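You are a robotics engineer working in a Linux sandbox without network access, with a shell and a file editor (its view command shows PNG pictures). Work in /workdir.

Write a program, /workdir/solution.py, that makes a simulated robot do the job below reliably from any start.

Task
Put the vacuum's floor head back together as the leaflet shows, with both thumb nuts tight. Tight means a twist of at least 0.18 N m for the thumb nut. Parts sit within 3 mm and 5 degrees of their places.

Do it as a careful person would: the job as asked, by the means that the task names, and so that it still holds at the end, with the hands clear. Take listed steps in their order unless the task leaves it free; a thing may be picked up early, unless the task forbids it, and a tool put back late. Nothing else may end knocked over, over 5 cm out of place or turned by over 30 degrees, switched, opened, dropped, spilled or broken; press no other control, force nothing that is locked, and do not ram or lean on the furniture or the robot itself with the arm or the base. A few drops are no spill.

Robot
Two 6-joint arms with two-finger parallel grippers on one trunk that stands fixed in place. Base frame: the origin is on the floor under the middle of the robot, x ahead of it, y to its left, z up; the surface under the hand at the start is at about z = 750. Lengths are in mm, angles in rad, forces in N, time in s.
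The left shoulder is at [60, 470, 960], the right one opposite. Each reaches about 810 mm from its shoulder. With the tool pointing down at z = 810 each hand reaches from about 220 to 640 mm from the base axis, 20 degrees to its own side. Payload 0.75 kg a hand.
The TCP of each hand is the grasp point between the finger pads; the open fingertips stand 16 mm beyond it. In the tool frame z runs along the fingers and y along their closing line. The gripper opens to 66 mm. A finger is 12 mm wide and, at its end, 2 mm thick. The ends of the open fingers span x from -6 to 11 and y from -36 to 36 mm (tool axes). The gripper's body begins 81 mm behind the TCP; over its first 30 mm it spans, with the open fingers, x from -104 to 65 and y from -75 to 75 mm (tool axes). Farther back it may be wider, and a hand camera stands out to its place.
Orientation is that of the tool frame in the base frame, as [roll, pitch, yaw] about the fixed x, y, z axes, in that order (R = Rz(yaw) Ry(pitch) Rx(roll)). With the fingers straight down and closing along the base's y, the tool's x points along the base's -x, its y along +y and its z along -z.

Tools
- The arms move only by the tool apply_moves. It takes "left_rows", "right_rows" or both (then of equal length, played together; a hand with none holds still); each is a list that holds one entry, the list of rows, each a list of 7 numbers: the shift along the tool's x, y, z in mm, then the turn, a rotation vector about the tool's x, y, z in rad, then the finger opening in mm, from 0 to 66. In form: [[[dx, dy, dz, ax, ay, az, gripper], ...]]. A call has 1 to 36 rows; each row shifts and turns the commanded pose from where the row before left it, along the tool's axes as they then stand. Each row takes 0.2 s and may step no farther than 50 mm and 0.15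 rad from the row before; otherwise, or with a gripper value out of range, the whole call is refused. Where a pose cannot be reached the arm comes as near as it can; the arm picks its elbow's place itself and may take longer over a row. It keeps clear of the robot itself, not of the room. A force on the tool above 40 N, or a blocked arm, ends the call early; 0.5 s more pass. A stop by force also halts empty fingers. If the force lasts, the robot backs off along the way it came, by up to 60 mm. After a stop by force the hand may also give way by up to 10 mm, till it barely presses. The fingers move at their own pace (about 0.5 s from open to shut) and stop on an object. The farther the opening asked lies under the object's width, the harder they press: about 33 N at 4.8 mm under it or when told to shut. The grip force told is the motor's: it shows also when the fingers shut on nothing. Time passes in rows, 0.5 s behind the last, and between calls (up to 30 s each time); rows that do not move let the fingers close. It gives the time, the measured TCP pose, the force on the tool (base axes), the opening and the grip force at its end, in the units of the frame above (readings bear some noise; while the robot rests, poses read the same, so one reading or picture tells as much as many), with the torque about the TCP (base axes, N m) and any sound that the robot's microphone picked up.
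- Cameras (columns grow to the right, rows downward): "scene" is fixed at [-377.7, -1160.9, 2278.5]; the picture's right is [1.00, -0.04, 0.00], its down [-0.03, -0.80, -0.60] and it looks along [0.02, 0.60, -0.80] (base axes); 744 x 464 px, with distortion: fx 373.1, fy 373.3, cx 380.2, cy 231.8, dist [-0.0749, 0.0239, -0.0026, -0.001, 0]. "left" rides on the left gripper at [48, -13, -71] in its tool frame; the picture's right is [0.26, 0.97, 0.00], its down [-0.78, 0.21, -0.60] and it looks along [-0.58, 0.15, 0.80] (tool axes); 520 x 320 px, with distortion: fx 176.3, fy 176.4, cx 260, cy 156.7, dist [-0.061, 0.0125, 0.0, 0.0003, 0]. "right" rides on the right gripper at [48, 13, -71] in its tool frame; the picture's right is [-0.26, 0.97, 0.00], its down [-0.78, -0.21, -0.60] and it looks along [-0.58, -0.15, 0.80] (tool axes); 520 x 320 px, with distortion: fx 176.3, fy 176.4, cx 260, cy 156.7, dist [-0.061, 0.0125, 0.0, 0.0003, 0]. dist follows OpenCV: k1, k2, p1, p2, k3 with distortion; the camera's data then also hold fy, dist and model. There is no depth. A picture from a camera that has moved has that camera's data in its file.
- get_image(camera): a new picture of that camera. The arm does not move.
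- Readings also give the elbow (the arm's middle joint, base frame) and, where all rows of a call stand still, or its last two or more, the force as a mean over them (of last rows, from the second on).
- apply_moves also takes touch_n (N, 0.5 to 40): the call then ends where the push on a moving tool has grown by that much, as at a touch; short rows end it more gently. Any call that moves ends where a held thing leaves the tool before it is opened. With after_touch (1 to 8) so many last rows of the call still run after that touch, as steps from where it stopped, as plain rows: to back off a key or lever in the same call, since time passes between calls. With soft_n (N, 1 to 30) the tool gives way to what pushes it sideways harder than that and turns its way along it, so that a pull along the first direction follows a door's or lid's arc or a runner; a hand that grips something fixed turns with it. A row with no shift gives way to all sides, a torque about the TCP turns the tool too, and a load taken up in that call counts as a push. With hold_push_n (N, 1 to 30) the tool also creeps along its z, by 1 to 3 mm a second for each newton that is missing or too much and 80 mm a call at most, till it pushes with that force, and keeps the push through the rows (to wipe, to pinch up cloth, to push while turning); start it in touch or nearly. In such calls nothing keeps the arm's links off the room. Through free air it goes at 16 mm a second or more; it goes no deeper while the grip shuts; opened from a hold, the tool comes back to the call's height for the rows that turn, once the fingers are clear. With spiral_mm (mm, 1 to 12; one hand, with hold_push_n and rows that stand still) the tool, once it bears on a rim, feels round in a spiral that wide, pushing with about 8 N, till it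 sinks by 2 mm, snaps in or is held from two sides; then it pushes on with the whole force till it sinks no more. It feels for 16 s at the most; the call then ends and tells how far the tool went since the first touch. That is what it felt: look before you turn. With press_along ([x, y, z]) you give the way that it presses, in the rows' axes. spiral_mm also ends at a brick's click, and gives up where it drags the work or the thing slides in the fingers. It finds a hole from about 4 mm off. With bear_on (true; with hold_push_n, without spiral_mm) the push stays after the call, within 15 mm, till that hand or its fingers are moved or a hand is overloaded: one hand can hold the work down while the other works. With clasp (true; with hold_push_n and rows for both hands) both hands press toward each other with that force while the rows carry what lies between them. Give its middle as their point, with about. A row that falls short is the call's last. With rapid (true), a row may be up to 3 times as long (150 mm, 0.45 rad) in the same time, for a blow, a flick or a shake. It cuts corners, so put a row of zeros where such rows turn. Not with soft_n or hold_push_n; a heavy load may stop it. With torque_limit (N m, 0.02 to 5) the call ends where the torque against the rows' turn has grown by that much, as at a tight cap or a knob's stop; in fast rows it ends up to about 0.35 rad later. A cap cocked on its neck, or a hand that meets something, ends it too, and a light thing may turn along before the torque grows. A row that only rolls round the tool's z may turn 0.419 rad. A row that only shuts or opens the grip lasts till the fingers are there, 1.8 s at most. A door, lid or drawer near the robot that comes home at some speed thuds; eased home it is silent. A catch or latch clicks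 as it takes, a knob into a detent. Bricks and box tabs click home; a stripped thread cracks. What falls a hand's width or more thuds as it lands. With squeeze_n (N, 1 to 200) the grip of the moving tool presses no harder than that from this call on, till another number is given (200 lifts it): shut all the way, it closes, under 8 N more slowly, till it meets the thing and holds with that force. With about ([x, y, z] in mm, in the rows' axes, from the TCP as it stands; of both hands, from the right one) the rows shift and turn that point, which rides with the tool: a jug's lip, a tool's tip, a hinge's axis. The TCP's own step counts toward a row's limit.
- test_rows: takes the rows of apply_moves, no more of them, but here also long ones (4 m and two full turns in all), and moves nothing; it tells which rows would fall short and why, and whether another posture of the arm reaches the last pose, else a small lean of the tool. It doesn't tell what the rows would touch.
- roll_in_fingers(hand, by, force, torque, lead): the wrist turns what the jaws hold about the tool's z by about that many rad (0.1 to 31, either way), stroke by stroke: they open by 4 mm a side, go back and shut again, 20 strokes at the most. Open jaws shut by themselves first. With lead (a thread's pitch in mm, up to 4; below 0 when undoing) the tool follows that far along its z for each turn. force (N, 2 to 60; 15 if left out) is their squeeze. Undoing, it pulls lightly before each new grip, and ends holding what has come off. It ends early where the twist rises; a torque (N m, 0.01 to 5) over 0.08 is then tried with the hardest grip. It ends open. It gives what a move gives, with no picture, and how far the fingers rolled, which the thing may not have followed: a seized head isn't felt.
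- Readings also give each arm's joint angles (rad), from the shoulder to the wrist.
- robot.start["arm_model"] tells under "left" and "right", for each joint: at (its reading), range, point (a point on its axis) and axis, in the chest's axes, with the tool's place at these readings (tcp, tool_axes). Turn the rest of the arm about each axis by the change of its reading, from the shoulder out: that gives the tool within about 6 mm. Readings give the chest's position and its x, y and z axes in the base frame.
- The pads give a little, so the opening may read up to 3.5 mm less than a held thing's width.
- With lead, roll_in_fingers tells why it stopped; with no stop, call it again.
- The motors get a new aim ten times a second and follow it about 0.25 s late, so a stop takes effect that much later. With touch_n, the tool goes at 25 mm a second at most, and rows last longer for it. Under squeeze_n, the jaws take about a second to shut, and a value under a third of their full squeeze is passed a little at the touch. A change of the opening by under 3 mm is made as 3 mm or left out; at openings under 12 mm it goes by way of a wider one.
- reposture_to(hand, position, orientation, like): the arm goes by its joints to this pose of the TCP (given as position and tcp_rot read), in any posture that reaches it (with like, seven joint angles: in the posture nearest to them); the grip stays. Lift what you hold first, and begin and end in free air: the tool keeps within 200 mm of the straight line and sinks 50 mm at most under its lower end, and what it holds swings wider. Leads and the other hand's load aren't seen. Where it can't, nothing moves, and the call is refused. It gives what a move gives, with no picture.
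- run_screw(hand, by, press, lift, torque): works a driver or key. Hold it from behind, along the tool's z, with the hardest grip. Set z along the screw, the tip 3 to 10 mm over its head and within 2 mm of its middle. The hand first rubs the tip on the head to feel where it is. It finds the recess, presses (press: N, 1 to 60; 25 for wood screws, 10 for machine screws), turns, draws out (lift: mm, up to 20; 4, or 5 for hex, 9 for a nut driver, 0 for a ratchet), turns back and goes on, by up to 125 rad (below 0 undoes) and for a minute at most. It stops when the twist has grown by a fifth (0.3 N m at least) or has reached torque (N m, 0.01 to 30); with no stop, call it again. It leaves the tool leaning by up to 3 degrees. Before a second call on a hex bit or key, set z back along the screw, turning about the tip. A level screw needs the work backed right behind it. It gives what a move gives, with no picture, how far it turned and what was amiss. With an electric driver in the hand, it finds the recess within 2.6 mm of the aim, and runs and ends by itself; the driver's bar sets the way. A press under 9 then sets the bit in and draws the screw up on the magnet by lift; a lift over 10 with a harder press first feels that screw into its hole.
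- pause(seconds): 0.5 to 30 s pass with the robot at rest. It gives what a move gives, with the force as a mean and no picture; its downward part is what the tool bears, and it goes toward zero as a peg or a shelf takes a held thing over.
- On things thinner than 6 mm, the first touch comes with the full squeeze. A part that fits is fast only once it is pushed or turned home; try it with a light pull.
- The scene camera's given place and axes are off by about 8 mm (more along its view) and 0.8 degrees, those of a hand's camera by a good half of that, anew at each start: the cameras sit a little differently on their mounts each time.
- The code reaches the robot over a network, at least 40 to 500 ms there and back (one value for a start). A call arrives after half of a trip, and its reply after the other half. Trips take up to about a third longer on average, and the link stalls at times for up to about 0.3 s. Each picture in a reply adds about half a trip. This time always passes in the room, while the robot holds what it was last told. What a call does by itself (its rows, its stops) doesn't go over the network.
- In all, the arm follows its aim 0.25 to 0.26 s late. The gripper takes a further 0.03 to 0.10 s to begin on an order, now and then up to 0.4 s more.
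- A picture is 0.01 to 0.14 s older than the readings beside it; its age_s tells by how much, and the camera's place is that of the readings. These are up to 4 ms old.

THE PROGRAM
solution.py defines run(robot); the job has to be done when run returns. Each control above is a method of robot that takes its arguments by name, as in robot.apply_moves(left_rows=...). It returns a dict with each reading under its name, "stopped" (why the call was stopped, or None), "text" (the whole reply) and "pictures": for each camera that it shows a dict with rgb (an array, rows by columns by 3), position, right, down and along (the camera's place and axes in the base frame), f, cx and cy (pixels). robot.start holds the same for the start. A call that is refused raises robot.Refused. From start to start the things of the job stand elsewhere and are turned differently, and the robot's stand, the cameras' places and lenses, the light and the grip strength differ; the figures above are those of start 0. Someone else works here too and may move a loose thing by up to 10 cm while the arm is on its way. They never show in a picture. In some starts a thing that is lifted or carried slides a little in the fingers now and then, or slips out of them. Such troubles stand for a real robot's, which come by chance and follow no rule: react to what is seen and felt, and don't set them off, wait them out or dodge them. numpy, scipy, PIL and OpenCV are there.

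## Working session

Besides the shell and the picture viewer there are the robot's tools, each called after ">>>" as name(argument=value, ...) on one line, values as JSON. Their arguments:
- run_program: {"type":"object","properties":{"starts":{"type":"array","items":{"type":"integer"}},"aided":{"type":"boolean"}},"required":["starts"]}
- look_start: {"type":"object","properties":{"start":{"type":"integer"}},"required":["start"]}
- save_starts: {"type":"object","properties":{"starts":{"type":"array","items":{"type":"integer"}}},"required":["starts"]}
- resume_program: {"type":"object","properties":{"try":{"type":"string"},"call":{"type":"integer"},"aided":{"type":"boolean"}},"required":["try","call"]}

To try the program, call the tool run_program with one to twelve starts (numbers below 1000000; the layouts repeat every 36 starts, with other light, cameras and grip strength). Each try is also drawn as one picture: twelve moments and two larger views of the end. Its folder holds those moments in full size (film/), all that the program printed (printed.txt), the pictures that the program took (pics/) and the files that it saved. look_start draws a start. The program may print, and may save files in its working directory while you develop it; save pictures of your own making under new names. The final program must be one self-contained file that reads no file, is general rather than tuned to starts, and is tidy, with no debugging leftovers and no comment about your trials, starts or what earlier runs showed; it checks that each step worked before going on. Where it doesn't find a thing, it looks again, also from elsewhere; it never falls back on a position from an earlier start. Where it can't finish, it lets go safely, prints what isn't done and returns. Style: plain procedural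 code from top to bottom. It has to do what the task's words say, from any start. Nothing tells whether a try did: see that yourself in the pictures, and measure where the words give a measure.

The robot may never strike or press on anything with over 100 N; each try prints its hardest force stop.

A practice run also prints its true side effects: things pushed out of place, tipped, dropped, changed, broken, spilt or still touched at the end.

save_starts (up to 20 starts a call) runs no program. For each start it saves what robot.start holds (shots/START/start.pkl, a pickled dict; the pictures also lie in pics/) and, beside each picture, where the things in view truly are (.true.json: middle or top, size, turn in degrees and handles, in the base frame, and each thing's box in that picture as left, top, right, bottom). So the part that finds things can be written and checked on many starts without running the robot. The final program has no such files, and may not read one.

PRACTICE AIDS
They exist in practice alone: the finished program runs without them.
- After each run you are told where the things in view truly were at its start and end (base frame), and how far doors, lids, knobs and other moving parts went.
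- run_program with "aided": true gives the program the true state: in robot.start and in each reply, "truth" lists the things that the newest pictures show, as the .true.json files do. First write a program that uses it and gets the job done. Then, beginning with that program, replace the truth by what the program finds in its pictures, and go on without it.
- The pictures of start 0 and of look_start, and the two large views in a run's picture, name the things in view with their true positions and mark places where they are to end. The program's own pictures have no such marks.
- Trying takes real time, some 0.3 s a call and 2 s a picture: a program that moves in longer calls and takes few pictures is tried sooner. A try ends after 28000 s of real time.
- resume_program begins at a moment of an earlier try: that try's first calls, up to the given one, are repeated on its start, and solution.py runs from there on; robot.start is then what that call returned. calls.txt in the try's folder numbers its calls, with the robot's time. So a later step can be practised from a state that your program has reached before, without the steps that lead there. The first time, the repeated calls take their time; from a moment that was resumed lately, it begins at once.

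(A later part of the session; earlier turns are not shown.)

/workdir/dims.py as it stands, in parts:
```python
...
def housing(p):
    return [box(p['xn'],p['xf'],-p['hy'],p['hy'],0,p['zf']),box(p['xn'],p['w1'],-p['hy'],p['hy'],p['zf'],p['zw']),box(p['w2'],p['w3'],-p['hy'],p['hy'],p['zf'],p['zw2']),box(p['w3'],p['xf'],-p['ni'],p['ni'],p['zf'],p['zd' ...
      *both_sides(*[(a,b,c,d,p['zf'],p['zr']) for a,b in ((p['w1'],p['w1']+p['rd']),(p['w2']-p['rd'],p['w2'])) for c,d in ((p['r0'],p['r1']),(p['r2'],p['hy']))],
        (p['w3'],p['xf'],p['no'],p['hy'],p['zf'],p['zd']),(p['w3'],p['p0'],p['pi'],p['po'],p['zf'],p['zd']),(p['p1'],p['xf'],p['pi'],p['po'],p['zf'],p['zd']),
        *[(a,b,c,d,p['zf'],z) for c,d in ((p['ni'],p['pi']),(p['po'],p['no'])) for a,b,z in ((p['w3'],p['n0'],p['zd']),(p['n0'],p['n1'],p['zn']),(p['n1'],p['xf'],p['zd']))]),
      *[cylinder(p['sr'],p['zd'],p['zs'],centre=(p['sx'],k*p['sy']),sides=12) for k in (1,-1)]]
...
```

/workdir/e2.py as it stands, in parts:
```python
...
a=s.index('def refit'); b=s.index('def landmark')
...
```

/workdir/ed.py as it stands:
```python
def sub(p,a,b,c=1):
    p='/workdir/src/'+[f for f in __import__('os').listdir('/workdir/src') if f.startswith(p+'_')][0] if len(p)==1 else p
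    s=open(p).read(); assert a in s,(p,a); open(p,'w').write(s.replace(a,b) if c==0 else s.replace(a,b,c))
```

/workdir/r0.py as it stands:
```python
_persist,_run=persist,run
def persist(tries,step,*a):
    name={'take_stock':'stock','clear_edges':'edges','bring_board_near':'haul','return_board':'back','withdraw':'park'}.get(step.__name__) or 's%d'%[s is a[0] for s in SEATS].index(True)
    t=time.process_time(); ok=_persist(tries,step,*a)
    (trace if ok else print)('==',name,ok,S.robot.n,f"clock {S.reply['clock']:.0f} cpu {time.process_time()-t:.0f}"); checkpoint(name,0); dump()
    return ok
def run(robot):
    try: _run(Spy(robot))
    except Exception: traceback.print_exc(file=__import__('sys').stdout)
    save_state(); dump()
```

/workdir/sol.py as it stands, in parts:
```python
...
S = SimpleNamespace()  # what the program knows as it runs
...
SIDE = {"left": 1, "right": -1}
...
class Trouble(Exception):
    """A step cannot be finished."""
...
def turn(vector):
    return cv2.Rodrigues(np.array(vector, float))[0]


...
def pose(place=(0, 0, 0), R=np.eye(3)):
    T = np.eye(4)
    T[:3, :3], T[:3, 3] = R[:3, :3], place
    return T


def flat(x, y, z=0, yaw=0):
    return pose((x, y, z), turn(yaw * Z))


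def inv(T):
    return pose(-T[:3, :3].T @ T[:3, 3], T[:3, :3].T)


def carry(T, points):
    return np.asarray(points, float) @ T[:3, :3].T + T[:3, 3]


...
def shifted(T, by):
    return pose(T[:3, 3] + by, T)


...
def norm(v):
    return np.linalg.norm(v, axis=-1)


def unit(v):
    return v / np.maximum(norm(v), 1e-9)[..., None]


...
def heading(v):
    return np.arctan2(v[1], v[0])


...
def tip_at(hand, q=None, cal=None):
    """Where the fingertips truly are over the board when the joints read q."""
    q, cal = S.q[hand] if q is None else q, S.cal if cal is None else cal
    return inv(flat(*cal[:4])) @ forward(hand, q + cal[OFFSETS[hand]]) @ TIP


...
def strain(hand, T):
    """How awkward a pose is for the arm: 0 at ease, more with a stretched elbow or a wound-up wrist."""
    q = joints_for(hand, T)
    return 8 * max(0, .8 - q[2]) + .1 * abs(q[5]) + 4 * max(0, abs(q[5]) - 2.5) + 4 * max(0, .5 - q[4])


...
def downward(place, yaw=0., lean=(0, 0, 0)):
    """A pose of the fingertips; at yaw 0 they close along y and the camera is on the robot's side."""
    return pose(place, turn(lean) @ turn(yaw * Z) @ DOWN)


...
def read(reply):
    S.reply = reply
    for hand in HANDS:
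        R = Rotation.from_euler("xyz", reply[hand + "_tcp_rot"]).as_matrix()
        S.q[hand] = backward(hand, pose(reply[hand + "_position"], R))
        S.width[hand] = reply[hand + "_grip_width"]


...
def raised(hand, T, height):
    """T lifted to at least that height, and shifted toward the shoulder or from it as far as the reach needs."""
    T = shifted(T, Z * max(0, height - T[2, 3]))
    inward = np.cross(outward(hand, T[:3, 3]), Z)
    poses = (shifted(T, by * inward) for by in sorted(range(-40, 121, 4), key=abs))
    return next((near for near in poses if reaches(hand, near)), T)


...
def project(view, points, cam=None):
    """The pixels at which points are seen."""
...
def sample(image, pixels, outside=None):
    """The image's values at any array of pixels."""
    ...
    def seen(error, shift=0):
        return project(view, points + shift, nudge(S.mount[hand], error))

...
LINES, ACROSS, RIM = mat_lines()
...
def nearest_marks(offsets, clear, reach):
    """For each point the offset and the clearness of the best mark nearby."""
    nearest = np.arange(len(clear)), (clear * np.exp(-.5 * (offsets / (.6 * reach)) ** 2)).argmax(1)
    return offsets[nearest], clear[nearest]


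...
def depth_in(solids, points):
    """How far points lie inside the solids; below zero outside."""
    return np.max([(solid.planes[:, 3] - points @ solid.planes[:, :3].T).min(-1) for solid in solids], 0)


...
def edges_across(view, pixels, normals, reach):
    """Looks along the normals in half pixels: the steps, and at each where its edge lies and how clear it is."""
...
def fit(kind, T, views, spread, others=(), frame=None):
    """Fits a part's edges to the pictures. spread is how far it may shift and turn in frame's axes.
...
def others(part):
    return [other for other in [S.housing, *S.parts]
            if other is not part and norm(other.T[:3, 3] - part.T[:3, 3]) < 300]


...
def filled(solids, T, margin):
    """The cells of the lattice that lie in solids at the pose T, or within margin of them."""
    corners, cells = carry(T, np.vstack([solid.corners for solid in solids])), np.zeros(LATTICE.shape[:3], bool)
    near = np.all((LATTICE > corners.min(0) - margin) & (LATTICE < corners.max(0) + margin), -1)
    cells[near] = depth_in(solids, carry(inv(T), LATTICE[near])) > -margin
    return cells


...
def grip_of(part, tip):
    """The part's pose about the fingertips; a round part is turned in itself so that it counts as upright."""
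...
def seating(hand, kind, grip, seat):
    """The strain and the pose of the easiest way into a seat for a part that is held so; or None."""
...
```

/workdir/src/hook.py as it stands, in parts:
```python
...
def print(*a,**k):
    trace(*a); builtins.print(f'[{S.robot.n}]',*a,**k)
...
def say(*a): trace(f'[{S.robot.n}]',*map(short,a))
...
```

```bash
cd /workdir && cat > mkfinal.py <<'E'
import glob,re,ast,sys,collections
parts=[]
for f in sorted(glob.glob('/workdir/src/[a-z]_*.py')):
    parts.append('\n'.join(l.rstrip() for l in open(f).read().strip().split('\n') if not re.match(r'\s*(say|note|spy)\(',l)))
text='\n\n\n'.join(parts)+'\n'
tree=ast.parse(text); open(sys.argv[1] if len(sys.argv)>1 else '/workdir/final.py','w').write(text)
loads=collections.Counter(n.id for n in ast.walk(tree) if isinstance(n,ast.Name) and isinstance(n.ctx,ast.Load))
import builtins
top=set()
for n in tree.body:
    names=[n.name] if isinstance(n,(ast.FunctionDef,ast.ClassDef)) else [m.id for t in n.targets for m in ast.walk(t) if isinstance(m,ast.Name)] if isinstance(n,ast.Assign) else [(a.asname or a.name).split('.')[0] for a in n.names] if isinstance(n,(ast.Import,ast.ImportFrom)) else []
    top|=set(names)
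    for k in names:
        if not loads[k] and k!='run': print('unused',k)
for n in tree.body:
    if isinstance(n,ast.FunctionDef):
        st={m.id for m in ast.walk(n) if isinstance(m,ast.Name) and isinstance(m.ctx,ast.Store)}|{m.arg for m in ast.walk(n) if isinstance(m,ast.arg)}|{m.name for m in ast.walk(n) if isinstance(m,(ast.FunctionDef,ast.ExceptHandler)) and m is not n}
        ld={m.id for m in ast.walk(n) if isinstance(m,ast.Name) and isinstance(m.ctx,ast.Load)}
        if st-ld-{'_'}: print('unused in',n.name,st-ld-{'_'})
        if ld-st-top-set(dir(builtins)): print('UNDEFINED in',n.name,ld-st-top-set(dir(builtins)))
        if st&top: print('shadows in',n.name,st&top)
for i,l in enumerate(text.split('\n')):
    if len(l)>120: print(i+1,len(l),l)
print(len(text.split('\n')),'lines')
E
python mkfinal.py
```

```text
unused cKDTree
shadows in find_mount {'fit'}
shadows in mat_lines {'level'}
shadows in lines_seen {'level', 'before'}
shadows in shape {'filled'}
shadows in edges_seen {'others'}
shadows in edges_across {'before'}
shadows in pixel_slopes {'slopes'}
shadows in search {'others'}
shadows in fit {'others'}
shadows in insert_block {'twist'}
unused in feel_onto_stud {'d'}
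shadows in feel_onto_stud {'twist'}
shadows in haul_board {'twist'}
498 124     grey = sample(cv2.GaussianBlur(view.rgb.mean(2), (0, 0), .8), pixels[:, :, None] + steps[:, None] * normals[:, :, None])
505 125     ridge, clear = np.where(RIM[ok, None], rise, ridge), np.where(RIM[ok, None], np.clip(rise / level * 5 - .3, 0, 1), clear)
533 123     """The camera's pose by the mat's lines, within cov of the guess cam, which may be known to be right to so many pixels.
695 146     return SimpleNamespace(solids=solids, hull=corners[ConvexHull(corners).vertices], points=points[keep], along=unit(b - a)[keep], one=one[keep],
1119 123 UNDERSIZE = {"block": .6, "wheel": .5, "roller": 1.8, "nut": 0, "plate": 2.3}  # how far parts stand out under their shapes
1278 121         found = grasp.seats and grasp.hand in seat.hands and seating(grasp.hand, part.kind, grip_of(part, grasp.T), seat)
1313 121         slid = fit(part.kind, part.T, [view], spread + [2.5, 0, 1.5, 0, .2 * (spread[4] > 0), 0], others(part), view.tip)
1439 123     T = min((downward((S.housing.T @ place)[:3, 3], yaw + heading(S.housing.T[:3, 0])) for yaw in (np.pi / 2, -np.pi / 2)),
1686 125                                     ("wheel", -2, 98.3, 25.5, np.pi / 2), ("plate", -30, 0, 37, 0), ("nut", -2, 52.3, 40, 0))
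1688 122 INSERT = {"block": insert_block, "roller": insert_roller, "wheel": insert_wheel, "plate": insert_plate, "nut": insert_nut}
1870 lines
```

```bash
cd /workdir && cat > e6.py <<'E'
from ed import sub
sub('a','ConvexHull, cKDTree','ConvexHull')
sub('c','''        fit = least_squares(lambda e: np.r_[((seen(e) - found) * normal).sum(1) * weight, e / spread],
                            error, x_scale=spread, loss="cauchy")
        error = fit.x''','''        best = least_squares(lambda e: np.r_[((seen(e) - found) * normal).sum(1) * weight, e / spread],
                             error, x_scale=spread, loss="cauchy")
        error = best.x''')
sub('c','fit.jac.T @ fit.jac','best.jac.T @ best.jac')
sub('c','''    pieces = [(level * across + (start + np.linspace(1.5, 23.5, 12))[:, None] * along, across * (-1) ** (level < 0),
               abs(level) == half)''','''    pieces = [(at * across + (start + np.linspace(1.5, 23.5, 12))[:, None] * along, across * (-1) ** (at < 0),
               abs(at) == half)''')
sub('c','for level in [*np.arange(-400, 401, 50), -half, half] if abs(level) <= half','for at in [*np.arange(-400, 401, 50), -half, half] if abs(at) <= half')
sub('c','''    grey = sample(cv2.GaussianBlur(view.rgb.mean(2), (0, 0), .8), pixels[:, :, None] + steps[:, None] * normals[:, :, None])
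''','''    grey = cv2.GaussianBlur(view.rgb.mean(2), (0, 0), .8)
    grey = sample(grey, pixels[:, :, None] + steps[:, None] * normals[:, :, None])
''')
sub('c','''    before, at, after = grey[:, :-12], grey[:, 6:-6], grey[:, 12:]
    ridge, level = at - (before + after) / 2, 20 + (before + after) / 2
    even = (squares - grey ** 2)[:, 6:-6] < (.08 * level) ** 2
    clear = np.clip((ridge - .3 * np.abs(before - after)) / level * 70 - .4, 0, 1) * even * (ridge < .5 * level)
    rise = grey[:, 8:-4] - grey[:, 4:-8]
    ridge, clear = np.where(RIM[ok, None], rise, ridge), np.where(RIM[ok, None], np.clip(rise / level * 5 - .3, 0, 1), clear)
    before, at, after = ridge[:, :-2], ridge[:, 1:-1], ridge[:, 2:]
    offsets = steps[7:-7] + np.clip(.25 * (before - after) / np.minimum(before - 2 * at + after, -1e-6), -.5, .5)
    return offsets, clear[:, 1:-1] * ((at >= after) & (at > before)), J, RIM[ok]
''','''    left, at, right = grey[:, :-12], grey[:, 6:-6], grey[:, 12:]
    ridge, ground = at - (left + right) / 2, 20 + (left + right) / 2
    even = (squares - grey ** 2)[:, 6:-6] < (.08 * ground) ** 2
    clear = np.clip((ridge - .3 * np.abs(left - right)) / ground * 70 - .4, 0, 1) * even * (ridge < .5 * ground)
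    rise = grey[:, 8:-4] - grey[:, 4:-8]
    clear = np.where(RIM[ok, None], np.clip(rise / ground * 5 - .3, 0, 1), clear)
    offsets, highest = peaks(np.where(RIM[ok, None], rise, ridge))
    return steps[7:-7] + offsets, clear[:, 1:-1] * highest, J, RIM[ok]
''')
sub('c','''def lines_seen(view, cam):''','''def peaks(profiles):
    """For the inner steps of profiles taken in half pixels: how far off the peak lies, and if it is one."""
    left, at, right = profiles[:, :-2], profiles[:, 1:-1], profiles[:, 2:]
    offsets = np.clip(.25 * (left - right) / np.minimum(left - 2 * at + right, -1e-6), -.5, .5)
    return offsets, (at >= right) & (at > left)


def lines_seen(view, cam):''')
sub('c','''    """The camera's pose by the mat's lines, within cov of the guess cam, which may be known to be right to so many pixels.''','''    """The camera's pose by the mat's lines, within cov of the guess cam and, if given, within so many pixels.''')
sub('d','''    filled = sum(depth_in(solids, points + .15 * (i * one + j * two)) > 0 for i, j in ((1, 1), (1, -1), (-1, 1)))
    keep = (filled == 0) | (filled == 2) & ~smooth
    corners = np.vstack([solid.corners for solid in solids])
    return SimpleNamespace(solids=solids, hull=corners[ConvexHull(corners).vertices], points=points[keep], along=unit(b - a)[keep], one=one[keep],
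                           two=two[keep], smooth=smooth[keep], hollow=filled[keep] == 2,
                           size=norm(points).max())
''','''    buried = sum(depth_in(solids, points + .15 * (i * one + j * two)) > 0 for i, j in ((1, 1), (1, -1), (-1, 1)))
    keep = (buried == 0) | (buried == 2) & ~smooth
    corners = np.vstack([solid.corners for solid in solids])
    return SimpleNamespace(solids=solids, hull=corners[ConvexHull(corners).vertices], size=norm(points).max(),
                           points=points[keep], along=unit(b - a)[keep], one=one[keep], two=two[keep],
                           smooth=smooth[keep], hollow=buried[keep] == 2)
''')
sub('d','others','nearby',0)
sub('d','''    before, at, after = slope[:, :-2], slope[:, 1:-1], slope[:, 2:]
    offsets = steps[2:-2] + np.clip(.25 * (before - after) / np.minimum(before - 2 * at + after, -1e-6), -.5, .5)
    contrast = at / (40 + profile[:, 2:-2].mean(2))
    return offsets, np.sqrt(np.clip((contrast - .02) / .2, 0, 1)) * ((at >= after) & (at > before))
''','''    offsets, highest = peaks(slope)
    contrast = slope[:, 1:-1] / (40 + profile[:, 2:-2].mean(2))
    return steps[2:-2] + offsets, np.sqrt(np.clip((contrast - .02) / .2, 0, 1)) * highest
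''')
sub('d','''    slopes = np.stack([((project(view, points + .1 * axis) - pixels) * normals).sum(1) / .1
                       for axis in frame[:3, :3].T], 1)
    return np.c_[slopes, np.cross(carry(inv(frame), points), slopes)]
''','''    J = np.stack([((project(view, points + .1 * axis) - pixels) * normals).sum(1) / .1 for axis in frame[:3, :3].T], 1)
    return np.c_[J, np.cross(carry(inv(frame), points), J)]
''')
sub('d','''            offsets, clear = edges_across(view, pixels, normals, reach)
            nearest = np.arange(len(points)), (clear * np.exp(-.5 * (offsets / (.6 * reach)) ** 2)).argmax(1)
            off, clear = offsets[nearest], clear[nearest]
''','''            off, clear = nearest_marks(*edges_across(view, pixels, normals, reach), reach)
''')
sub('d','''    """Looks along the normals in half pixels: the steps, and at each where its edge lies and how clear it is."""''','''    """Looks along the normals in half pixels; gives at each step where its edge lies and how clear it is."""''')
sub('g','''UNDERSIZE = {"block": .6, "wheel": .5, "roller": 1.8, "nut": 0, "plate": 2.3}  # how far parts stand out under their shapes''','''# How far each kind of part stands out under the shape that is fitted to its edges.
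UNDERSIZE = {"block": .6, "wheel": .5, "roller": 1.8, "nut": 0, "plate": 2.3}''')
sub('g','''    for grasp in options if seat else ():
        found = grasp.seats and grasp.hand in seat.hands and seating(grasp.hand, part.kind, grip_of(part, grasp.T), seat)
''','''    for grasp in [grasp for grasp in options if seat and grasp.seats and grasp.hand in seat.hands]:
        found = seating(grasp.hand, part.kind, grip_of(part, grasp.T), seat)
''')
sub('h','''        slid = fit(part.kind, part.T, [view], spread + [2.5, 0, 1.5, 0, .2 * (spread[4] > 0), 0], others(part), view.tip)
''','''        spread += [2.5, 0, 1.5, 0, .2 * (spread[4] > 0), 0]
        slid = fit(part.kind, part.T, [view], spread, others(part), view.tip)
''')
sub('h','''    T = min((downward((S.housing.T @ place)[:3, 3], yaw + heading(S.housing.T[:3, 0])) for yaw in (np.pi / 2, -np.pi / 2)),
            key=lambda T: strain("left", T))
''','''    T = min((S.housing.T @ downward(place, yaw) for yaw in (np.pi / 2, -np.pi / 2)), key=lambda T: strain("left", T))
''')
sub('h','    place = flat(-62, 0, 27.5)\n','    place = (-62, 0, 27.5)\n')
sub('h','pose((S.housing.T @ place)[:3, 3], T), 33.5, 30)','pose(carry(S.housing.T, place), T), 33.5, 30)')
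sub('h','''        d = carry(tip_at(hand) @ part.grip, mouth) - top
        say("sweep", d @ out, d @ across, d[2])
''','''        say("sweep", np.array([out, across, Z]) @ (carry(tip_at(hand) @ part.grip, mouth) - top))
''')
sub('h','rock=1., twist=.025','rock=1., yaw=.025'); sub('h','turn(-twist * side * Z)','turn(-yaw * side * Z)')
sub('h','lean=1., twist=0.','lean=1., yaw=0.'); sub('h','turn(twist * Z)','turn(yaw * Z)')
sub('i','twist','veer',0)
sub('j','''SEATS = [SimpleNamespace(kind=kind, T=flat(x, y * SIDE[hands[0]], z, yaw), hands=hands)
         for kind, x, y, z, yaw in (("block", -62, 116.4, 22, np.pi / 2), ("roller", -62, 0, 24.2, np.pi / 2),
                                    ("wheel", -2, 98.3, 25.5, np.pi / 2), ("plate", -30, 0, 37, 0), ("nut", -2, 52.3, 40, 0))
''','''SEATS = [SimpleNamespace(kind=kind, T=flat(x, y * SIDE[hands[0]], z, yaw), hands=hands,
                         name=f"{hands[0]} {kind}" if y else kind)
         for kind, x, y, z, yaw in (("block", -62, 116.4, 22, np.pi / 2), ("roller", -62, 0, 24.2, np.pi / 2),
                                    ("wheel", -2, 98.3, 25.5, np.pi / 2), ("plate", -30, 0, 37, 0),
                                    ("nut", -2, 52.3, 40, 0))
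''')
sub('j','''f"fitting the {seat.hands[0] + ' ' if seat.T[1, 3] else ''}{seat.kind}"''','''f"fitting the {seat.name}"''')
sub('j','''"wheel": insert_wheel, "plate": insert_plate,''','''"wheel": insert_wheel,
          "plate": insert_plate,''')
sub('j','np.linalg.LinAlgError','ValueError')
E
python e6.py; python mkfinal.py; grep -l -E "left the tool|slipped|not where it was" runs/*/printed.txt | tr '\n' ' '; grep -h -B2 -E "left the tool" runs/04[7-9]*/printed.txt runs/05*/trace.txt | cut -c1-150 | head -30; grep -h Mishap runs/05[01]*/printed.txt | sed 's/^\[[0-9]*\]//' | cut -c1-90 | sort | uniq -c
```

```text
1876 lines
runs/025_start0/printed.txt runs/048_start72/printed.txt runs/049_start73/printed.txt runs/049_start75/printed.txt runs/050_start78/printed.txt runs/050_start79/printed.txt runs/050_start80/printed.txt runs/051_start82/printed.txt runs/051_start86/printed.txt runs/051_start89/printed.txt runs/051_start92/printed.txt runs/053_start103/printed.txt [318]    refit plate [1.8 0.2 0.1] [-3.  9. -0.] 0.79 618
[323] took plate right True [ 0.1  1.1 -0.6] [6. 4. 5.] width 29.0
   [324] apply_moves: stopped in row 5 (right hand): the held thing left the tool; the commanded pose is now the measured one
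Mishap: the right arm was stopped: stopped in row 5 (right hand): the held thing left the tool; the commanded pose is now the measured one.
--
[342]    refit plate [0.4 0.2 0.2] [-0.  8. -1.] 0.79 612
[347] took plate right True [ 0.5  0.5 -0. ] [-1. -0.  7.] width 29.0
   [348] apply_moves: stopped in row 5 (right hand): the held thing left the tool; the commanded pose is now the measured one
Mishap: the right arm was stopped: stopped in row 5 (right hand): the held thing left the tool; the commanded pose is now the measured one.
--
[261]    refit plate [ 3.   0.9 -0.1] [-2.  3.  0.] 0.73 647
[268] took plate right True [0.6 0.8 0.7] [ 5. -3.  2.] width 29.0
   [269] apply_moves: stopped in row 6 (right hand): the held thing left the tool; the commanded pose is now the measured one
Mishap: the right arm was stopped: stopped in row 6 (right hand): the held thing left the tool; the commanded pose is now the measured one.
--
[795]    refit nut [ 2.3 -1.  -0. ] [-1.  0.  0.] 0.58 46
[799]   nut [-2.22 51.78 39.64] [-8.68  4.9  -3.05] [ 0.81 -0.66  0.57] 0.00
   [819] apply_moves: stopped in row 3 (left hand): the held thing left the tool; the commanded pose is now the measured one
--
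   [290] apply_moves: left hand out of reach, approached as far as the arm can: row 3 (row 3: joint 2 at its end (1 is at the shoulder); short by 4.0 
Mishap: the left arm was stopped: out of reach.
   [292] apply_moves: stopped in row 6 (left hand): the held thing left the tool; the commanded pose is now the measured one
Mishap: the left arm was stopped: stopped in row 6 (left hand): the held thing left the tool; the commanded pose is now the measured one.
--
[318]    housing housing [ 0.1  0.8 -0. ] [ 0. -0. -0.] 0.70 290
[318] roller [ 0.2 -0.9 -0.9] [ 3. 12.  0.]
   [319] apply_moves: stopped in row 4 (left hand): the held thing left the tool; the commanded pose is now the measured one
Mishap: the left arm was stopped: stopped in row 4 (left hand): the held thing left the tool; the commanded pose is now the measured one.
--
[242]    housing housing [-0.  -0.3  0. ] [-0.  0.  1.] 0.69 371
      1  Mishap: a wheel is nowhere to be seen.
      1  Mishap: the fingers missed the nut.
      2  Mishap: the left arm was stopped: out of reach.
      1  Mishap: the left arm was stopped: stopped in row 3 (left hand): the arm was blocked; the 
      1  Mishap: the left arm was stopped: stopped in row 3 (left hand): the held thing left the t
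      4  Mishap: the left arm was stopped: stopped in row 4 (left hand): the held thing left the t
      1  Mishap: the left arm was stopped: stopped in row 5 (left hand): the held thing left the t
      2  Mishap: the left arm was stopped: stopped in row 6 (left hand): the held thing left the t
      2  Mishap: the plate does not get into its seat.
     10  Mishap: the right arm was stopped: out of reach.
      4  Mishap: the roller is not where it was.
      3  Mishap: the wheel does not enter its pocket.
      2  Mishap: the wheel is not where it was.
      2  Mishap: there is no way to take the roller.
```

```bash
cd /workdir && cat > r2.py <<'E'
_glide=glide; DROPS={'block':1,'wheel':2,'roller':1,'plate':1,'nut':1}; LASTDROP=[0]
def glide(hand,*poses,**k):
    import sys
    if sys._getframe(1).f_code.co_name=='take' and S.held is not None and DROPS[S.held.kind] and not S.mishaps:
        DROPS[S.held.kind]-=1; part=S.held
        _glide(hand,raised(hand,shifted(tip_at(hand),36*Z),0),speed=80)
        print('  (test drop)',part.kind)
        S.held=None; w=S.width[hand]+7
        read(S.robot.apply_moves(**{hand+'_rows':[[[0,0,0,0,0,0,float(min(w,66))]]*3+[[0]*7]*4]})); S.held=part
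        raise Trouble('test drop')
    _glide(hand,*poses,**k)
_print=print
def print(*a,**k):
    (trace if 'test drop' in str(a[0]) else _print)(*a,**k)
E
./mk r0.py r2.py
```

```text
(no output)
```

>>> run_program(starts=[105,106,107,108,109,110,111,112,132,133,121,125])

```text
start 105: the program ran to its end; ended at 988 s after 479 calls; force stops 3, the hardest at 49 N; side effects: vac case is still touched; picture: runs/054_start105/film.png
truly, at the start (base frame, mm): bearing block middle [315.0, 255.0, 777.0], turned 71.0 degrees; small wheel middle [615.0, -20.0, 779.0], turned -20.0 degrees; bearing block middle [333.0, 352.0, 777.0], turned -46.0 degrees; small wheel middle [336.0, 72.0, 779.0], turned 99.0 degrees; brush roller middle [572.0, 379.0, 775.0], turned 74.0 degrees; sole plate middle [497.0, -198.0, 769.0], turned -5.0 degrees; thumb nut middle [328.0, -35.0, 765.0], turned -137.0 degrees; thumb nut middle [433.0, -70.0, 765.0], turned 147.0 degrees; floor head housing middle [484.0, 100.0, 781.0], turned -90.0 degrees; vacuum repair board middle [485.0, 100.0, 764.0], turned -90.0 degrees
truly, at the end (base frame, mm): bearing block middle [213.0, 398.0, 961.0], turned 180.0 degrees; small wheel middle [551.0, -89.0, 779.0], turned -19.0 degrees; bearing block middle [446.0, 396.0, 945.0], turned 180.0 degrees; brush roller middle [333.0, 398.0, 955.0], turned 0.0 degrees; sole plate middle [440.0, -271.0, 769.0], turned -3.0 degrees; thumb nut middle [371.0, -146.0, 765.0], turned 149.0 degrees; floor head housing middle [330.0, 457.0, 950.0], turned 0.0 degrees; vacuum repair board middle [416.0, 23.0, 764.0], turned -88.0 degrees
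[142] Mishap: the left arm was stopped: stopped in row 6 (left hand): the force on the tool passed its limit at 40 N (the readings are from after the stop); the commanded pose is now the measured one.
[275] Mishap: the left arm was stopped: stopped in row 6 (left hand): the force on the tool passed its limit at 49 N (the readings are from after the stop); the commanded pose is now the measured one.
[315] Mishap: the left arm was stopped: stopped in row 4 (left hand): the force on the tool passed its limit at 40 N (the readings are from after the stop); the commanded pose is now the measured one.
[362] Mishap: the housing is not seen in its nest.
[376] Mishap: the board with the housing is not found.
[390] Mishap: the board with the housing is not found.
[404] Mishap: the board with the housing is not found.
[418] Mishap: the board with the housing is not found.
[418] == s2 False 418 clock 847 cpu 31
[432] Mishap: the board with the housing is not found.
[446] Mishap: the board with the housing is not found.
[460] Mishap: the board with the housing is not found.
[474] Mishap: the board with the housing is not found.
[474] == back False 474 clock 972 cpu 6
[479] Not done: fitting the roller, fitting the left wheel, fitting the right wheel, fitting the plate, fitting the left nut, fitting the right nut, putting the board back.

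start 106: the program did not end by itself; ended at 1730 s after 823 calls; force stops 0; side effects: vac nut1 on the floor; picture: runs/054_start106/film.png
truly, at the start (base frame, mm): bearing block middle [406.0, 229.0, 777.0], turned 26.0 degrees; small wheel middle [381.0, 7.0, 779.0], turned 64.0 degrees; bearing block middle [422.0, 377.0, 777.0], turned -27.0 degrees; small wheel middle [470.0, -241.0, 779.0], turned -5.0 degrees; brush roller middle [610.0, 347.0, 775.0], turned -58.0 degrees; sole plate middle [580.0, -245.0, 774.0], turned -90.0 degrees; thumb nut middle [669.0, -198.0, 765.0], turned 167.0 degrees; thumb nut middle [338.0, -195.0, 762.0], turned 97.0 degrees; floor head housing middle [534.0, 50.0, 781.0], turned -90.0 degrees; vacuum repair board middle [535.0, 50.0, 764.0], turned -90.0 degrees
truly, at the end (base frame, mm): bearing block middle [363.0, -116.0, 781.0], turned -90.0 degrees; small wheel middle [295.0, -9.0, 775.0], turned -116.0 degrees; small wheel middle [364.0, -289.0, 779.0], turned -5.0 degrees; brush roller middle [364.0, 2.0, 783.0], turned -90.0 degrees; sole plate middle [474.0, -295.0, 774.0], turned -90.0 degrees; thumb nut middle [563.0, -247.0, 765.0], turned 167.0 degrees; vacuum repair board middle [427.0, 0.0, 764.0], turned -90.0 degrees; floor head housing middle [424.0, 0.0, 781.0], turned -90.0 degrees; floor head leaflet middle [845.0, -26.0, 883.0], turned -92.0 degrees
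[373] Mishap: a wheel is nowhere to be seen.
[463] Mishap: a wheel is nowhere to be seen.
[553] Mishap: a wheel is nowhere to be seen.
[643] Mishap: a wheel is nowhere to be seen.
[733] Mishap: a wheel is nowhere to be seen.

start 107: the program ran to its end; ended at 1850 s after 757 calls; force stops 0; side effects: vac nut0 on the floor; picture: runs/054_start107/film.png
truly, at the start (base frame, mm): bearing block middle [321.0, 33.0, 777.0], turned 1.0 degrees; small wheel middle [306.0, -425.0, 779.0], turned -86.0 degrees; bearing block middle [337.0, 281.0, 777.0], turned 29.0 degrees; small wheel middle [617.0, -166.0, 779.0], turned -165.0 degrees; brush roller middle [578.0, 224.0, 775.0], turned -86.0 degrees; sole plate middle [530.0, -345.0, 774.0], turned -90.0 degrees; thumb nut middle [289.0, -259.0, 761.0], turned 107.0 degrees; thumb nut middle [621.0, -285.0, 765.0], turned 136.0 degrees; floor head housing middle [484.0, -50.0, 781.0], turned -90.0 degrees; vacuum repair board middle [485.0, -50.0, 764.0], turned -90.0 degrees
truly, at the end (base frame, mm): bearing block middle [416.0, -158.0, 781.0], turned -89.0 degrees; small wheel middle [475.0, -139.0, 785.0], turned -89.0 degrees; bearing block middle [410.0, 74.0, 781.0], turned 91.0 degrees; small wheel middle [471.0, 56.0, 785.0], turned -89.0 degrees; brush roller middle [413.0, -42.0, 783.0], turned -89.0 degrees; sole plate middle [445.0, -43.0, 796.0], turned -89.0 degrees; thumb nut middle [472.0, 11.0, 798.0], turned -138.0 degrees; floor head housing middle [474.0, -41.0, 781.0], turned -89.0 degrees; vacuum repair board middle [474.0, -41.0, 764.0], turned -89.0 degrees
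[67] Mishap: the wheel is not where it was.
[584] Mishap: the nut is not where it was.
[602] Mishap: the nut is not where it was.
[620] Mishap: the nut is not where it was.
[639] Mishap: the nut is not where it was.
[658] Mishap: the nut is not where it was.
[680] Mishap: the nut is not where it was.
[698] Mishap: the nut is not where it was.
[720] Mishap: the nut is not where it was.
[720] == s7 False 720 clock 1755 cpu 59
[757] Not done: fitting the right nut.

start 108: the program did not end by itself; ended at 942 s after 435 calls; force stops 0; side effects: none; picture: runs/054_start108/film.png
truly, at the start (base frame, mm): bearing block middle [371.0, 345.0, 777.0], turned 52.0 degrees; small wheel middle [303.0, -333.0, 779.0], turned -46.0 degrees; bearing block middle [304.0, 74.0, 777.0], turned 138.0 degrees; small wheel middle [625.0, -118.0, 779.0], turned 130.0 degrees; brush roller middle [575.0, 250.0, 775.0], turned -178.0 degrees; sole plate middle [530.0, -295.0, 774.0], turned -90.0 degrees; thumb nut middle [343.0, -408.0, 765.0], turned -4.0 degrees; thumb nut middle [422.0, -162.0, 765.0], turned 165.0 degrees; floor head housing middle [484.0, 0.0, 781.0], turned -90.0 degrees; vacuum repair board middle [485.0, 0.0, 764.0], turned -90.0 degrees
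truly, at the end (base frame, mm): small wheel middle [275.0, -273.0, 775.0], turned 50.0 degrees; bearing block middle [372.0, -113.0, 781.0], turned 89.0 degrees; small wheel middle [436.0, 100.0, 785.0], turned -90.0 degrees; brush roller middle [374.0, 4.0, 783.0], turned 89.0 degrees; sole plate middle [480.0, -292.0, 774.0], turned -90.0 degrees; thumb nut middle [293.0, -404.0, 765.0], turned -4.0 degrees; thumb nut middle [373.0, -159.0, 765.0], turned 165.0 degrees; floor head leaflet middle [798.0, -95.0, 883.0], turned -86.0 degrees; vacuum repair board middle [436.0, 3.0, 764.0], turned -90.0 degrees; floor head housing middle [435.0, 2.0, 781.0], turned -91.0 degrees; battlement crown middle [616.0, -280.0, 470.0], turned -90.0 degrees; domino middle [823.0, -390.0, 528.0], turned 89.0 degrees; domino middle [823.0, -360.0, 528.0], turned 90.0 degrees; domino middle [823.0, -330.0, 528.0], turned 89.0 degrees; domino middle [823.0, -300.0, 528.0], turned 91.0 degrees; orange chute middle [461.0, -270.0, 477.0], turned -90.0 degrees
[47] Mishap: the wheel is not where it was.
[341] Mishap: the wheel is not where it was.

start 109: the program did not end by itself; ended at 1058 s after 540 calls; force stops 0; side effects: none; picture: runs/054_start109/film.png
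truly, at the start (base frame, mm): bearing block middle [325.0, 236.0, 777.0], turned 177.0 degrees; small wheel middle [315.0, -296.0, 779.0], turned 14.0 degrees; bearing block middle [311.0, 52.0, 777.0], turned 84.0 degrees; small wheel middle [306.0, -222.0, 779.0], turned -131.0 degrees; brush roller middle [523.0, 283.0, 775.0], turned 132.0 degrees; sole plate middle [530.0, -295.0, 774.0], turned -90.0 degrees; thumb nut middle [299.0, -351.0, 765.0], turned 62.0 degrees; thumb nut middle [432.0, -429.0, 765.0], turned 55.0 degrees; floor head housing middle [484.0, 0.0, 781.0], turned -90.0 degrees; vacuum repair board middle [485.0, 0.0, 764.0], turned -90.0 degrees; floor head leaflet middle [786.0, -49.0, 883.0], turned -89.0 degrees
truly, at the end (base frame, mm): bearing block middle [364.0, 118.0, 781.0], turned -90.0 degrees; small wheel middle [318.0, -255.0, 779.0], turned 65.0 degrees; bearing block middle [366.0, -114.0, 781.0], turned 90.0 degrees; brush roller middle [365.0, 2.0, 783.0], turned 90.0 degrees; sole plate middle [477.0, -293.0, 774.0], turned -89.0 degrees; floor head leaflet middle [786.0, -49.0, 883.0], turned -89.0 degrees; vacuum repair board middle [428.0, 2.0, 764.0], turned -89.0 degrees; floor head housing middle [426.0, 2.0, 781.0], turned -90.0 degrees
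[360] Mishap: a wheel is nowhere to be seen.
[450] Mishap: a wheel is nowhere to be seen.

start 110: the program did not end by itself; ended at 781 s after 399 calls; force stops 0; side effects: vac bearing1 on the floor; picture: runs/054_start110/film.png
truly, at the start (base frame, mm): bearing block middle [341.0, 284.0, 777.0], turned -90.0 degrees; small wheel middle [409.0, -262.0, 779.0], turned 46.0 degrees; bearing block middle [282.0, 94.0, 768.0], turned 12.0 degrees; small wheel middle [344.0, -390.0, 779.0], turned 57.0 degrees; brush roller middle [460.0, 235.0, 775.0], turned 178.0 degrees; sole plate middle [572.0, -345.0, 772.0], turned -109.0 degrees; thumb nut middle [358.0, -190.0, 765.0], turned -143.0 degrees; thumb nut middle [318.0, -308.0, 765.0], turned -152.0 degrees; floor head housing middle [484.0, -50.0, 781.0], turned -90.0 degrees; vacuum repair board middle [485.0, -50.0, 764.0], turned -90.0 degrees
truly, at the end (base frame, mm): bearing block middle [358.0, 104.0, 781.0], turned -89.0 degrees; small wheel middle [348.0, -225.0, 779.0], turned 46.0 degrees; small wheel middle [284.0, -353.0, 779.0], turned 57.0 degrees; brush roller middle [401.0, 271.0, 775.0], turned 177.0 degrees; sole plate middle [510.0, -308.0, 772.0], turned -109.0 degrees; thumb nut middle [297.0, -152.0, 765.0], turned -143.0 degrees; thumb nut middle [256.0, -270.0, 765.0], turned -152.0 degrees; mug middle [830.0, 329.0, 798.0], turned 89.0 degrees; teaspoon middle [850.0, 200.0, 757.0], turned 100.0 degrees; floor head housing middle [418.0, -12.0, 781.0], turned -90.0 degrees; vacuum repair board middle [423.0, -12.0, 764.0], turned -90.0 degrees
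[143] Mishap: a block is nowhere to be seen.
[315] Mishap: a block is nowhere to be seen.

start 111: the program ran to its end; ended at 1980 s after 929 calls; force stops 0; side effects: vac wheel0 is still touched; picture: runs/054_start111/film.png
truly, at the start (base frame, mm): bearing block middle [402.0, 336.0, 777.0], turned 68.0 degrees; small wheel middle [372.0, 28.0, 779.0], turned 52.0 degrees; bearing block middle [371.0, 125.0, 777.0], turned 129.0 degrees; small wheel middle [362.0, -208.0, 779.0], turned -9.0 degrees; brush roller middle [580.0, 270.0, 775.0], turned -16.0 degrees; sole plate middle [580.0, -295.0, 774.0], turned -90.0 degrees; thumb nut middle [364.0, -156.0, 765.0], turned -123.0 degrees; thumb nut middle [655.0, -135.0, 765.0], turned 64.0 degrees; floor head housing middle [534.0, 0.0, 781.0], turned -90.0 degrees; vacuum repair board middle [535.0, 0.0, 764.0], turned -90.0 degrees
truly, at the end (base frame, mm): bearing block middle [461.0, 101.0, 781.0], turned 90.0 degrees; bearing block middle [462.0, -132.0, 781.0], turned 90.0 degrees; small wheel middle [351.0, -220.0, 779.0], turned -9.0 degrees; brush roller middle [461.0, -13.0, 783.0], turned -90.0 degrees; sole plate middle [570.0, -308.0, 774.0], turned -90.0 degrees; thumb nut middle [354.0, -170.0, 765.0], turned -123.0 degrees; thumb nut middle [644.0, -148.0, 765.0], turned 64.0 degrees
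[334] Mishap: a wheel is nowhere to be seen.
[424] Mishap: a wheel is nowhere to be seen.
[514] Mishap: a wheel is nowhere to be seen.
[604] Mishap: a wheel is nowhere to be seen.
[694] Mishap: a wheel is nowhere to be seen.
[784] Mishap: a wheel is nowhere to be seen.
[874] Mishap: a wheel is nowhere to be seen.
[874] == s3 False 874 clock 1846 cpu 206
[929] Not done: fitting the left wheel, fitting the right wheel, fitting the plate, fitting the left nut, fitting the right nut.

start 112: the program ran to its end; ended at 1566 s after 791 calls; force stops 0; side effects: none; picture: runs/054_start112/film.png
truly, at the start (base frame, mm): bearing block middle [346.0, 14.0, 777.0], turned 178.0 degrees; small wheel middle [369.0, -382.0, 779.0], turned 124.0 degrees; bearing block middle [313.0, 188.0, 777.0], turned 29.0 degrees; small wheel middle [347.0, -99.0, 779.0], turned 139.0 degrees; brush roller middle [435.0, 286.0, 775.0], turned -47.0 degrees; sole plate middle [530.0, -245.0, 774.0], turned -90.0 degrees; thumb nut middle [432.0, -207.0, 765.0], turned -180.0 degrees; thumb nut middle [379.0, -309.0, 765.0], turned -61.0 degrees; floor head housing middle [484.0, 50.0, 781.0], turned -90.0 degrees; vacuum repair board middle [485.0, 50.0, 764.0], turned -90.0 degrees
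truly, at the end (base frame, mm): bearing block middle [422.0, -63.0, 781.0], turned 89.0 degrees; small wheel middle [482.0, -46.0, 785.0], turned 89.0 degrees; bearing block middle [427.0, 169.0, 781.0], turned 89.0 degrees; small wheel middle [486.0, 149.0, 785.0], turned -91.0 degrees; brush roller middle [425.0, 52.0, 783.0], turned -91.0 degrees; sole plate middle [456.0, 51.0, 796.0], turned -91.0 degrees; thumb nut middle [485.0, 104.0, 798.0], turned -164.0 degrees; thumb nut middle [483.0, 0.0, 798.0], turned -53.0 degrees; floor head housing middle [484.0, 52.0, 781.0], turned -91.0 degrees; vacuum repair board middle [485.0, 51.0, 764.0], turned -91.0 degrees
[791] The floor head is together and both nuts are tight.

start 132: the program ran to its end; ended at 3424 s after 1501 calls; force stops 5, the hardest at 49 N; side effects: none; picture: runs/054_start132/film.png
truly, at the start (base frame, mm): bearing block middle [380.0, 179.0, 777.0], turned 104.0 degrees; small wheel middle [402.0, -288.0, 779.0], turned -10.0 degrees; bearing block middle [407.0, 119.0, 777.0], turned 171.0 degrees; small wheel middle [673.0, -110.0, 779.0], turned -5.0 degrees; brush roller middle [451.0, 422.0, 775.0], turned 4.0 degrees; sole plate middle [580.0, -195.0, 774.0], turned -90.0 degrees; thumb nut middle [358.0, -81.0, 765.0], turned -56.0 degrees; thumb nut middle [450.0, -56.0, 765.0], turned -10.0 degrees; floor head housing middle [533.0, 100.0, 781.0], turned -90.0 degrees; vacuum repair board middle [535.0, 100.0, 764.0], turned -90.0 degrees
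truly, at the end (base frame, mm): bearing block middle [366.0, 224.0, 781.0], turned 89.0 degrees; small wheel middle [422.0, 9.0, 785.0], turned 89.0 degrees; bearing block middle [362.0, -8.0, 781.0], turned 89.0 degrees; small wheel middle [426.0, 205.0, 785.0], turned -91.0 degrees; brush roller middle [364.0, 107.0, 783.0], turned -91.0 degrees; sole plate middle [396.0, 109.0, 796.0], turned -91.0 degrees; thumb nut middle [423.0, 55.0, 798.0], turned -63.0 degrees; thumb nut middle [425.0, 159.0, 798.0], turned -52.0 degrees; floor head housing middle [424.0, 107.0, 781.0], turned -91.0 degrees; vacuum repair board middle [425.0, 108.0, 764.0], turned -91.0 degrees
[59] Mishap: the left arm was stopped: stopped in row 3 (left hand): the arm was blocked; the commanded pose is now the measured one.
[79] Mishap: the left arm was stopped: stopped in row 3 (left hand): the arm was blocked; the commanded pose is now the measured one.
[257] Mishap: the left arm was stopped: stopped in row 5 (left hand): the held thing left the tool; the commanded pose is now the measured one.
[288] Mishap: the left arm was stopped: stopped in row 3 (left hand): the force on the tool passed its limit at 49 N (the readings are from after the stop); the commanded pose is now the measured one.
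[314] Mishap: the left arm was stopped: stopped in row 6 (left hand): the held thing left the tool; the commanded pose is now the measured one.
[382] Mishap: there is no way to take the wheel.
[477] Mishap: a wheel is nowhere to be seen.
[567] Mishap: a wheel is nowhere to be seen.
[803] Mishap: the wheel does not enter its pocket.
[1037] Mishap: the nut does not go onto its stud.
[1096] Mishap: the nut has tipped in the fingers.
[1445] Mishap: the left arm was stopped: stopped in row 4 (left hand): the force on the tool passed its limit at 41 N (the readings are from after the stop); the commanded pose is now the measured one.
[1462] Mishap: the left arm was stopped: stopped in row 3 (left hand): the force on the tool passed its limit at 42 N (the readings are from after the stop); the commanded pose is now the measured one.
[1479] Mishap: the left arm was stopped: stopped in row 2 (left hand): the force on the tool passed its limit at 40 N (the readings are from after the stop); the commanded pose is now the measured one.
[1496] Mishap: the left arm was stopped: stopped in row 3 (left hand): the force on the tool passed its limit at 40 N (the readings are from after the stop); the commanded pose is now the measured one.
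[1496] == back False 1496 clock 3410 cpu 3
[1501] Not done: putting the board back.

start 133: the program ran to its end; ended at 2966 s after 1297 calls; force stops 2, the hardest at 48 N; side effects: none; picture: runs/054_start133/film.png
truly, at the start (base frame, mm): bearing block middle [343.0, 226.0, 777.0], turned 28.0 degrees; small wheel middle [334.0, -17.0, 779.0], turned 13.0 degrees; bearing block middle [348.0, 371.0, 777.0], turned -19.0 degrees; small wheel middle [310.0, -279.0, 779.0], turned 92.0 degrees; brush roller middle [514.0, 328.0, 775.0], turned 60.0 degrees; sole plate middle [530.0, -295.0, 774.0], turned -90.0 degrees; thumb nut middle [334.0, -438.0, 765.0], turned 39.0 degrees; thumb nut middle [623.0, -117.0, 765.0], turned -113.0 degrees; floor head housing middle [484.0, 0.0, 781.0], turned -90.0 degrees; vacuum repair board middle [485.0, 0.0, 764.0], turned -90.0 degrees
truly, at the end (base frame, mm): bearing block middle [411.0, -121.0, 781.0], turned 91.0 degrees; small wheel middle [308.0, 9.0, 775.0], turned -9.0 degrees; bearing block middle [406.0, 112.0, 781.0], turned 91.0 degrees; small wheel middle [466.0, 94.0, 785.0], turned 92.0 degrees; brush roller middle [409.0, -5.0, 783.0], turned -89.0 degrees; sole plate middle [522.0, -296.0, 774.0], turned -89.0 degrees; thumb nut middle [333.0, -386.0, 765.0], turned 86.0 degrees; thumb nut middle [611.0, -117.0, 765.0], turned -111.0 degrees
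[406] Mishap: a wheel is nowhere to be seen.
[496] Mishap: a wheel is nowhere to be seen.
[509] Mishap: the wheel is not where it was.
[619] Mishap: the wheel is not where it was.
[715] Mishap: a wheel is nowhere to be seen.
[805] Mishap: a wheel is nowhere to be seen.
[895] Mishap: a wheel is nowhere to be seen.
[985] Mishap: a wheel is nowhere to be seen.
[1075] Mishap: a wheel is nowhere to be seen.
[1165] Mishap: a wheel is nowhere to be seen.
[1255] Mishap: a wheel is nowhere to be seen.
[1255] == s4 False 1255 clock 2851 cpu 168
[1265] Mishap: the left arm was stopped: stopped in row 4 (left hand): the force on the tool passed its limit at 46 N (the readings are from after the stop); the commanded pose is now the measured one.
[1273] Mishap: the left arm was stopped: stopped in row 7 (left hand): the force on the tool passed its limit at 48 N (the readings are from after the stop); the commanded pose is now the measured one.
[1297] Not done: fitting the right wheel, fitting the plate, fitting the left nut, fitting the right nut.

start 121: the program ran to its end; ended at 1796 s after 785 calls; force stops 0; side effects: none; picture: runs/054_start121/film.png
truly, at the start (base frame, mm): bearing block middle [321.0, 227.0, 777.0], turned 107.0 degrees; small wheel middle [433.0, -138.0, 779.0], turned 176.0 degrees; bearing block middle [363.0, 122.0, 777.0], turned -180.0 degrees; small wheel middle [417.0, -313.0, 779.0], turned 0.0 degrees; brush roller middle [583.0, 351.0, 775.0], turned -156.0 degrees; sole plate middle [530.0, -245.0, 774.0], turned -90.0 degrees; thumb nut middle [330.0, -396.0, 761.0], turned 163.0 degrees; thumb nut middle [304.0, -98.0, 765.0], turned 82.0 degrees; floor head housing middle [484.0, 50.0, 781.0], turned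 -90.0 degrees; vacuum repair board middle [485.0, 50.0, 764.0], turned -90.0 degrees
truly, at the end (base frame, mm): bearing block middle [412.0, 163.0, 781.0], turned 91.0 degrees; small wheel middle [472.0, 147.0, 785.0], turned -89.0 degrees; bearing block middle [418.0, -69.0, 781.0], turned 92.0 degrees; small wheel middle [478.0, -49.0, 785.0], turned 92.0 degrees; brush roller middle [415.0, 46.0, 783.0], turned 91.0 degrees; sole plate middle [447.0, 49.0, 796.0], turned -89.0 degrees; thumb nut middle [477.0, -4.0, 798.0], turned -101.0 degrees; thumb nut middle [474.0, 100.0, 798.0], turned 98.0 degrees; floor head housing middle [476.0, 48.0, 781.0], turned -89.0 degrees; vacuum repair board middle [477.0, 47.0, 764.0], turned -89.0 degrees
[785] The floor head is together and both nuts are tight.

start 125: the program ran to its end; ended at 1631 s after 908 calls; force stops 0; side effects: none; picture: runs/054_start125/film.png
truly, at the start (base frame, mm): bearing block middle [403.0, 13.0, 777.0], turned -155.0 degrees; small wheel middle [428.0, 151.0, 779.0], turned 42.0 degrees; bearing block middle [471.0, 277.0, 777.0], turned -16.0 degrees; small wheel middle [412.0, -268.0, 779.0], turned -6.0 degrees; brush roller middle [624.0, 402.0, 775.0], turned -18.0 degrees; sole plate middle [630.0, -195.0, 774.0], turned -90.0 degrees; thumb nut middle [499.0, -236.0, 765.0], turned 73.0 degrees; thumb nut middle [719.0, -157.0, 765.0], turned 109.0 degrees; floor head housing middle [584.0, 100.0, 781.0], turned -90.0 degrees; vacuum repair board middle [585.0, 100.0, 764.0], turned -90.0 degrees
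truly, at the end (base frame, mm): bearing block middle [394.0, 8.0, 777.0], turned -152.0 degrees; small wheel middle [407.0, 151.0, 779.0], turned 45.0 degrees; bearing block middle [415.0, 437.0, 765.0], turned -40.0 degrees; small wheel middle [421.0, -263.0, 779.0], turned -2.0 degrees; brush roller middle [583.0, 398.0, 775.0], turned -14.0 degrees; sole plate middle [634.0, -184.0, 774.0], turned -86.0 degrees; thumb nut middle [506.0, -234.0, 765.0], turned 76.0 degrees; thumb nut middle [720.0, -140.0, 765.0], turned 113.0 degrees; floor head housing middle [570.0, 108.0, 781.0], turned -86.0 degrees; vacuum repair board middle [570.0, 108.0, 764.0], turned -86.0 degrees
[70] Mishap: the left arm was stopped: stopped in row 3 (left hand): the arm was blocked; the commanded pose is now the measured one.
[156] Mishap: the block is not where it was.
[178] Mishap: the fingers shut to 0 mm instead of 47 mm.
[341] Mishap: the block does not get into its seat.
[499] Mishap: the block does not get into its seat.
[650] Mishap: the block does not get into its seat.
[668] Mishap: the fingers shut to 0 mm instead of 47 mm.
[827] Mishap: the block does not get into its seat.
[827] == s0 False 827 clock 1479 cpu 83
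[908] Not done: fitting the left block, fitting the right block, fitting the roller, fitting the left wheel, fitting the right wheel, fitting the plate, fitting the left nut, fitting the right nut.
```

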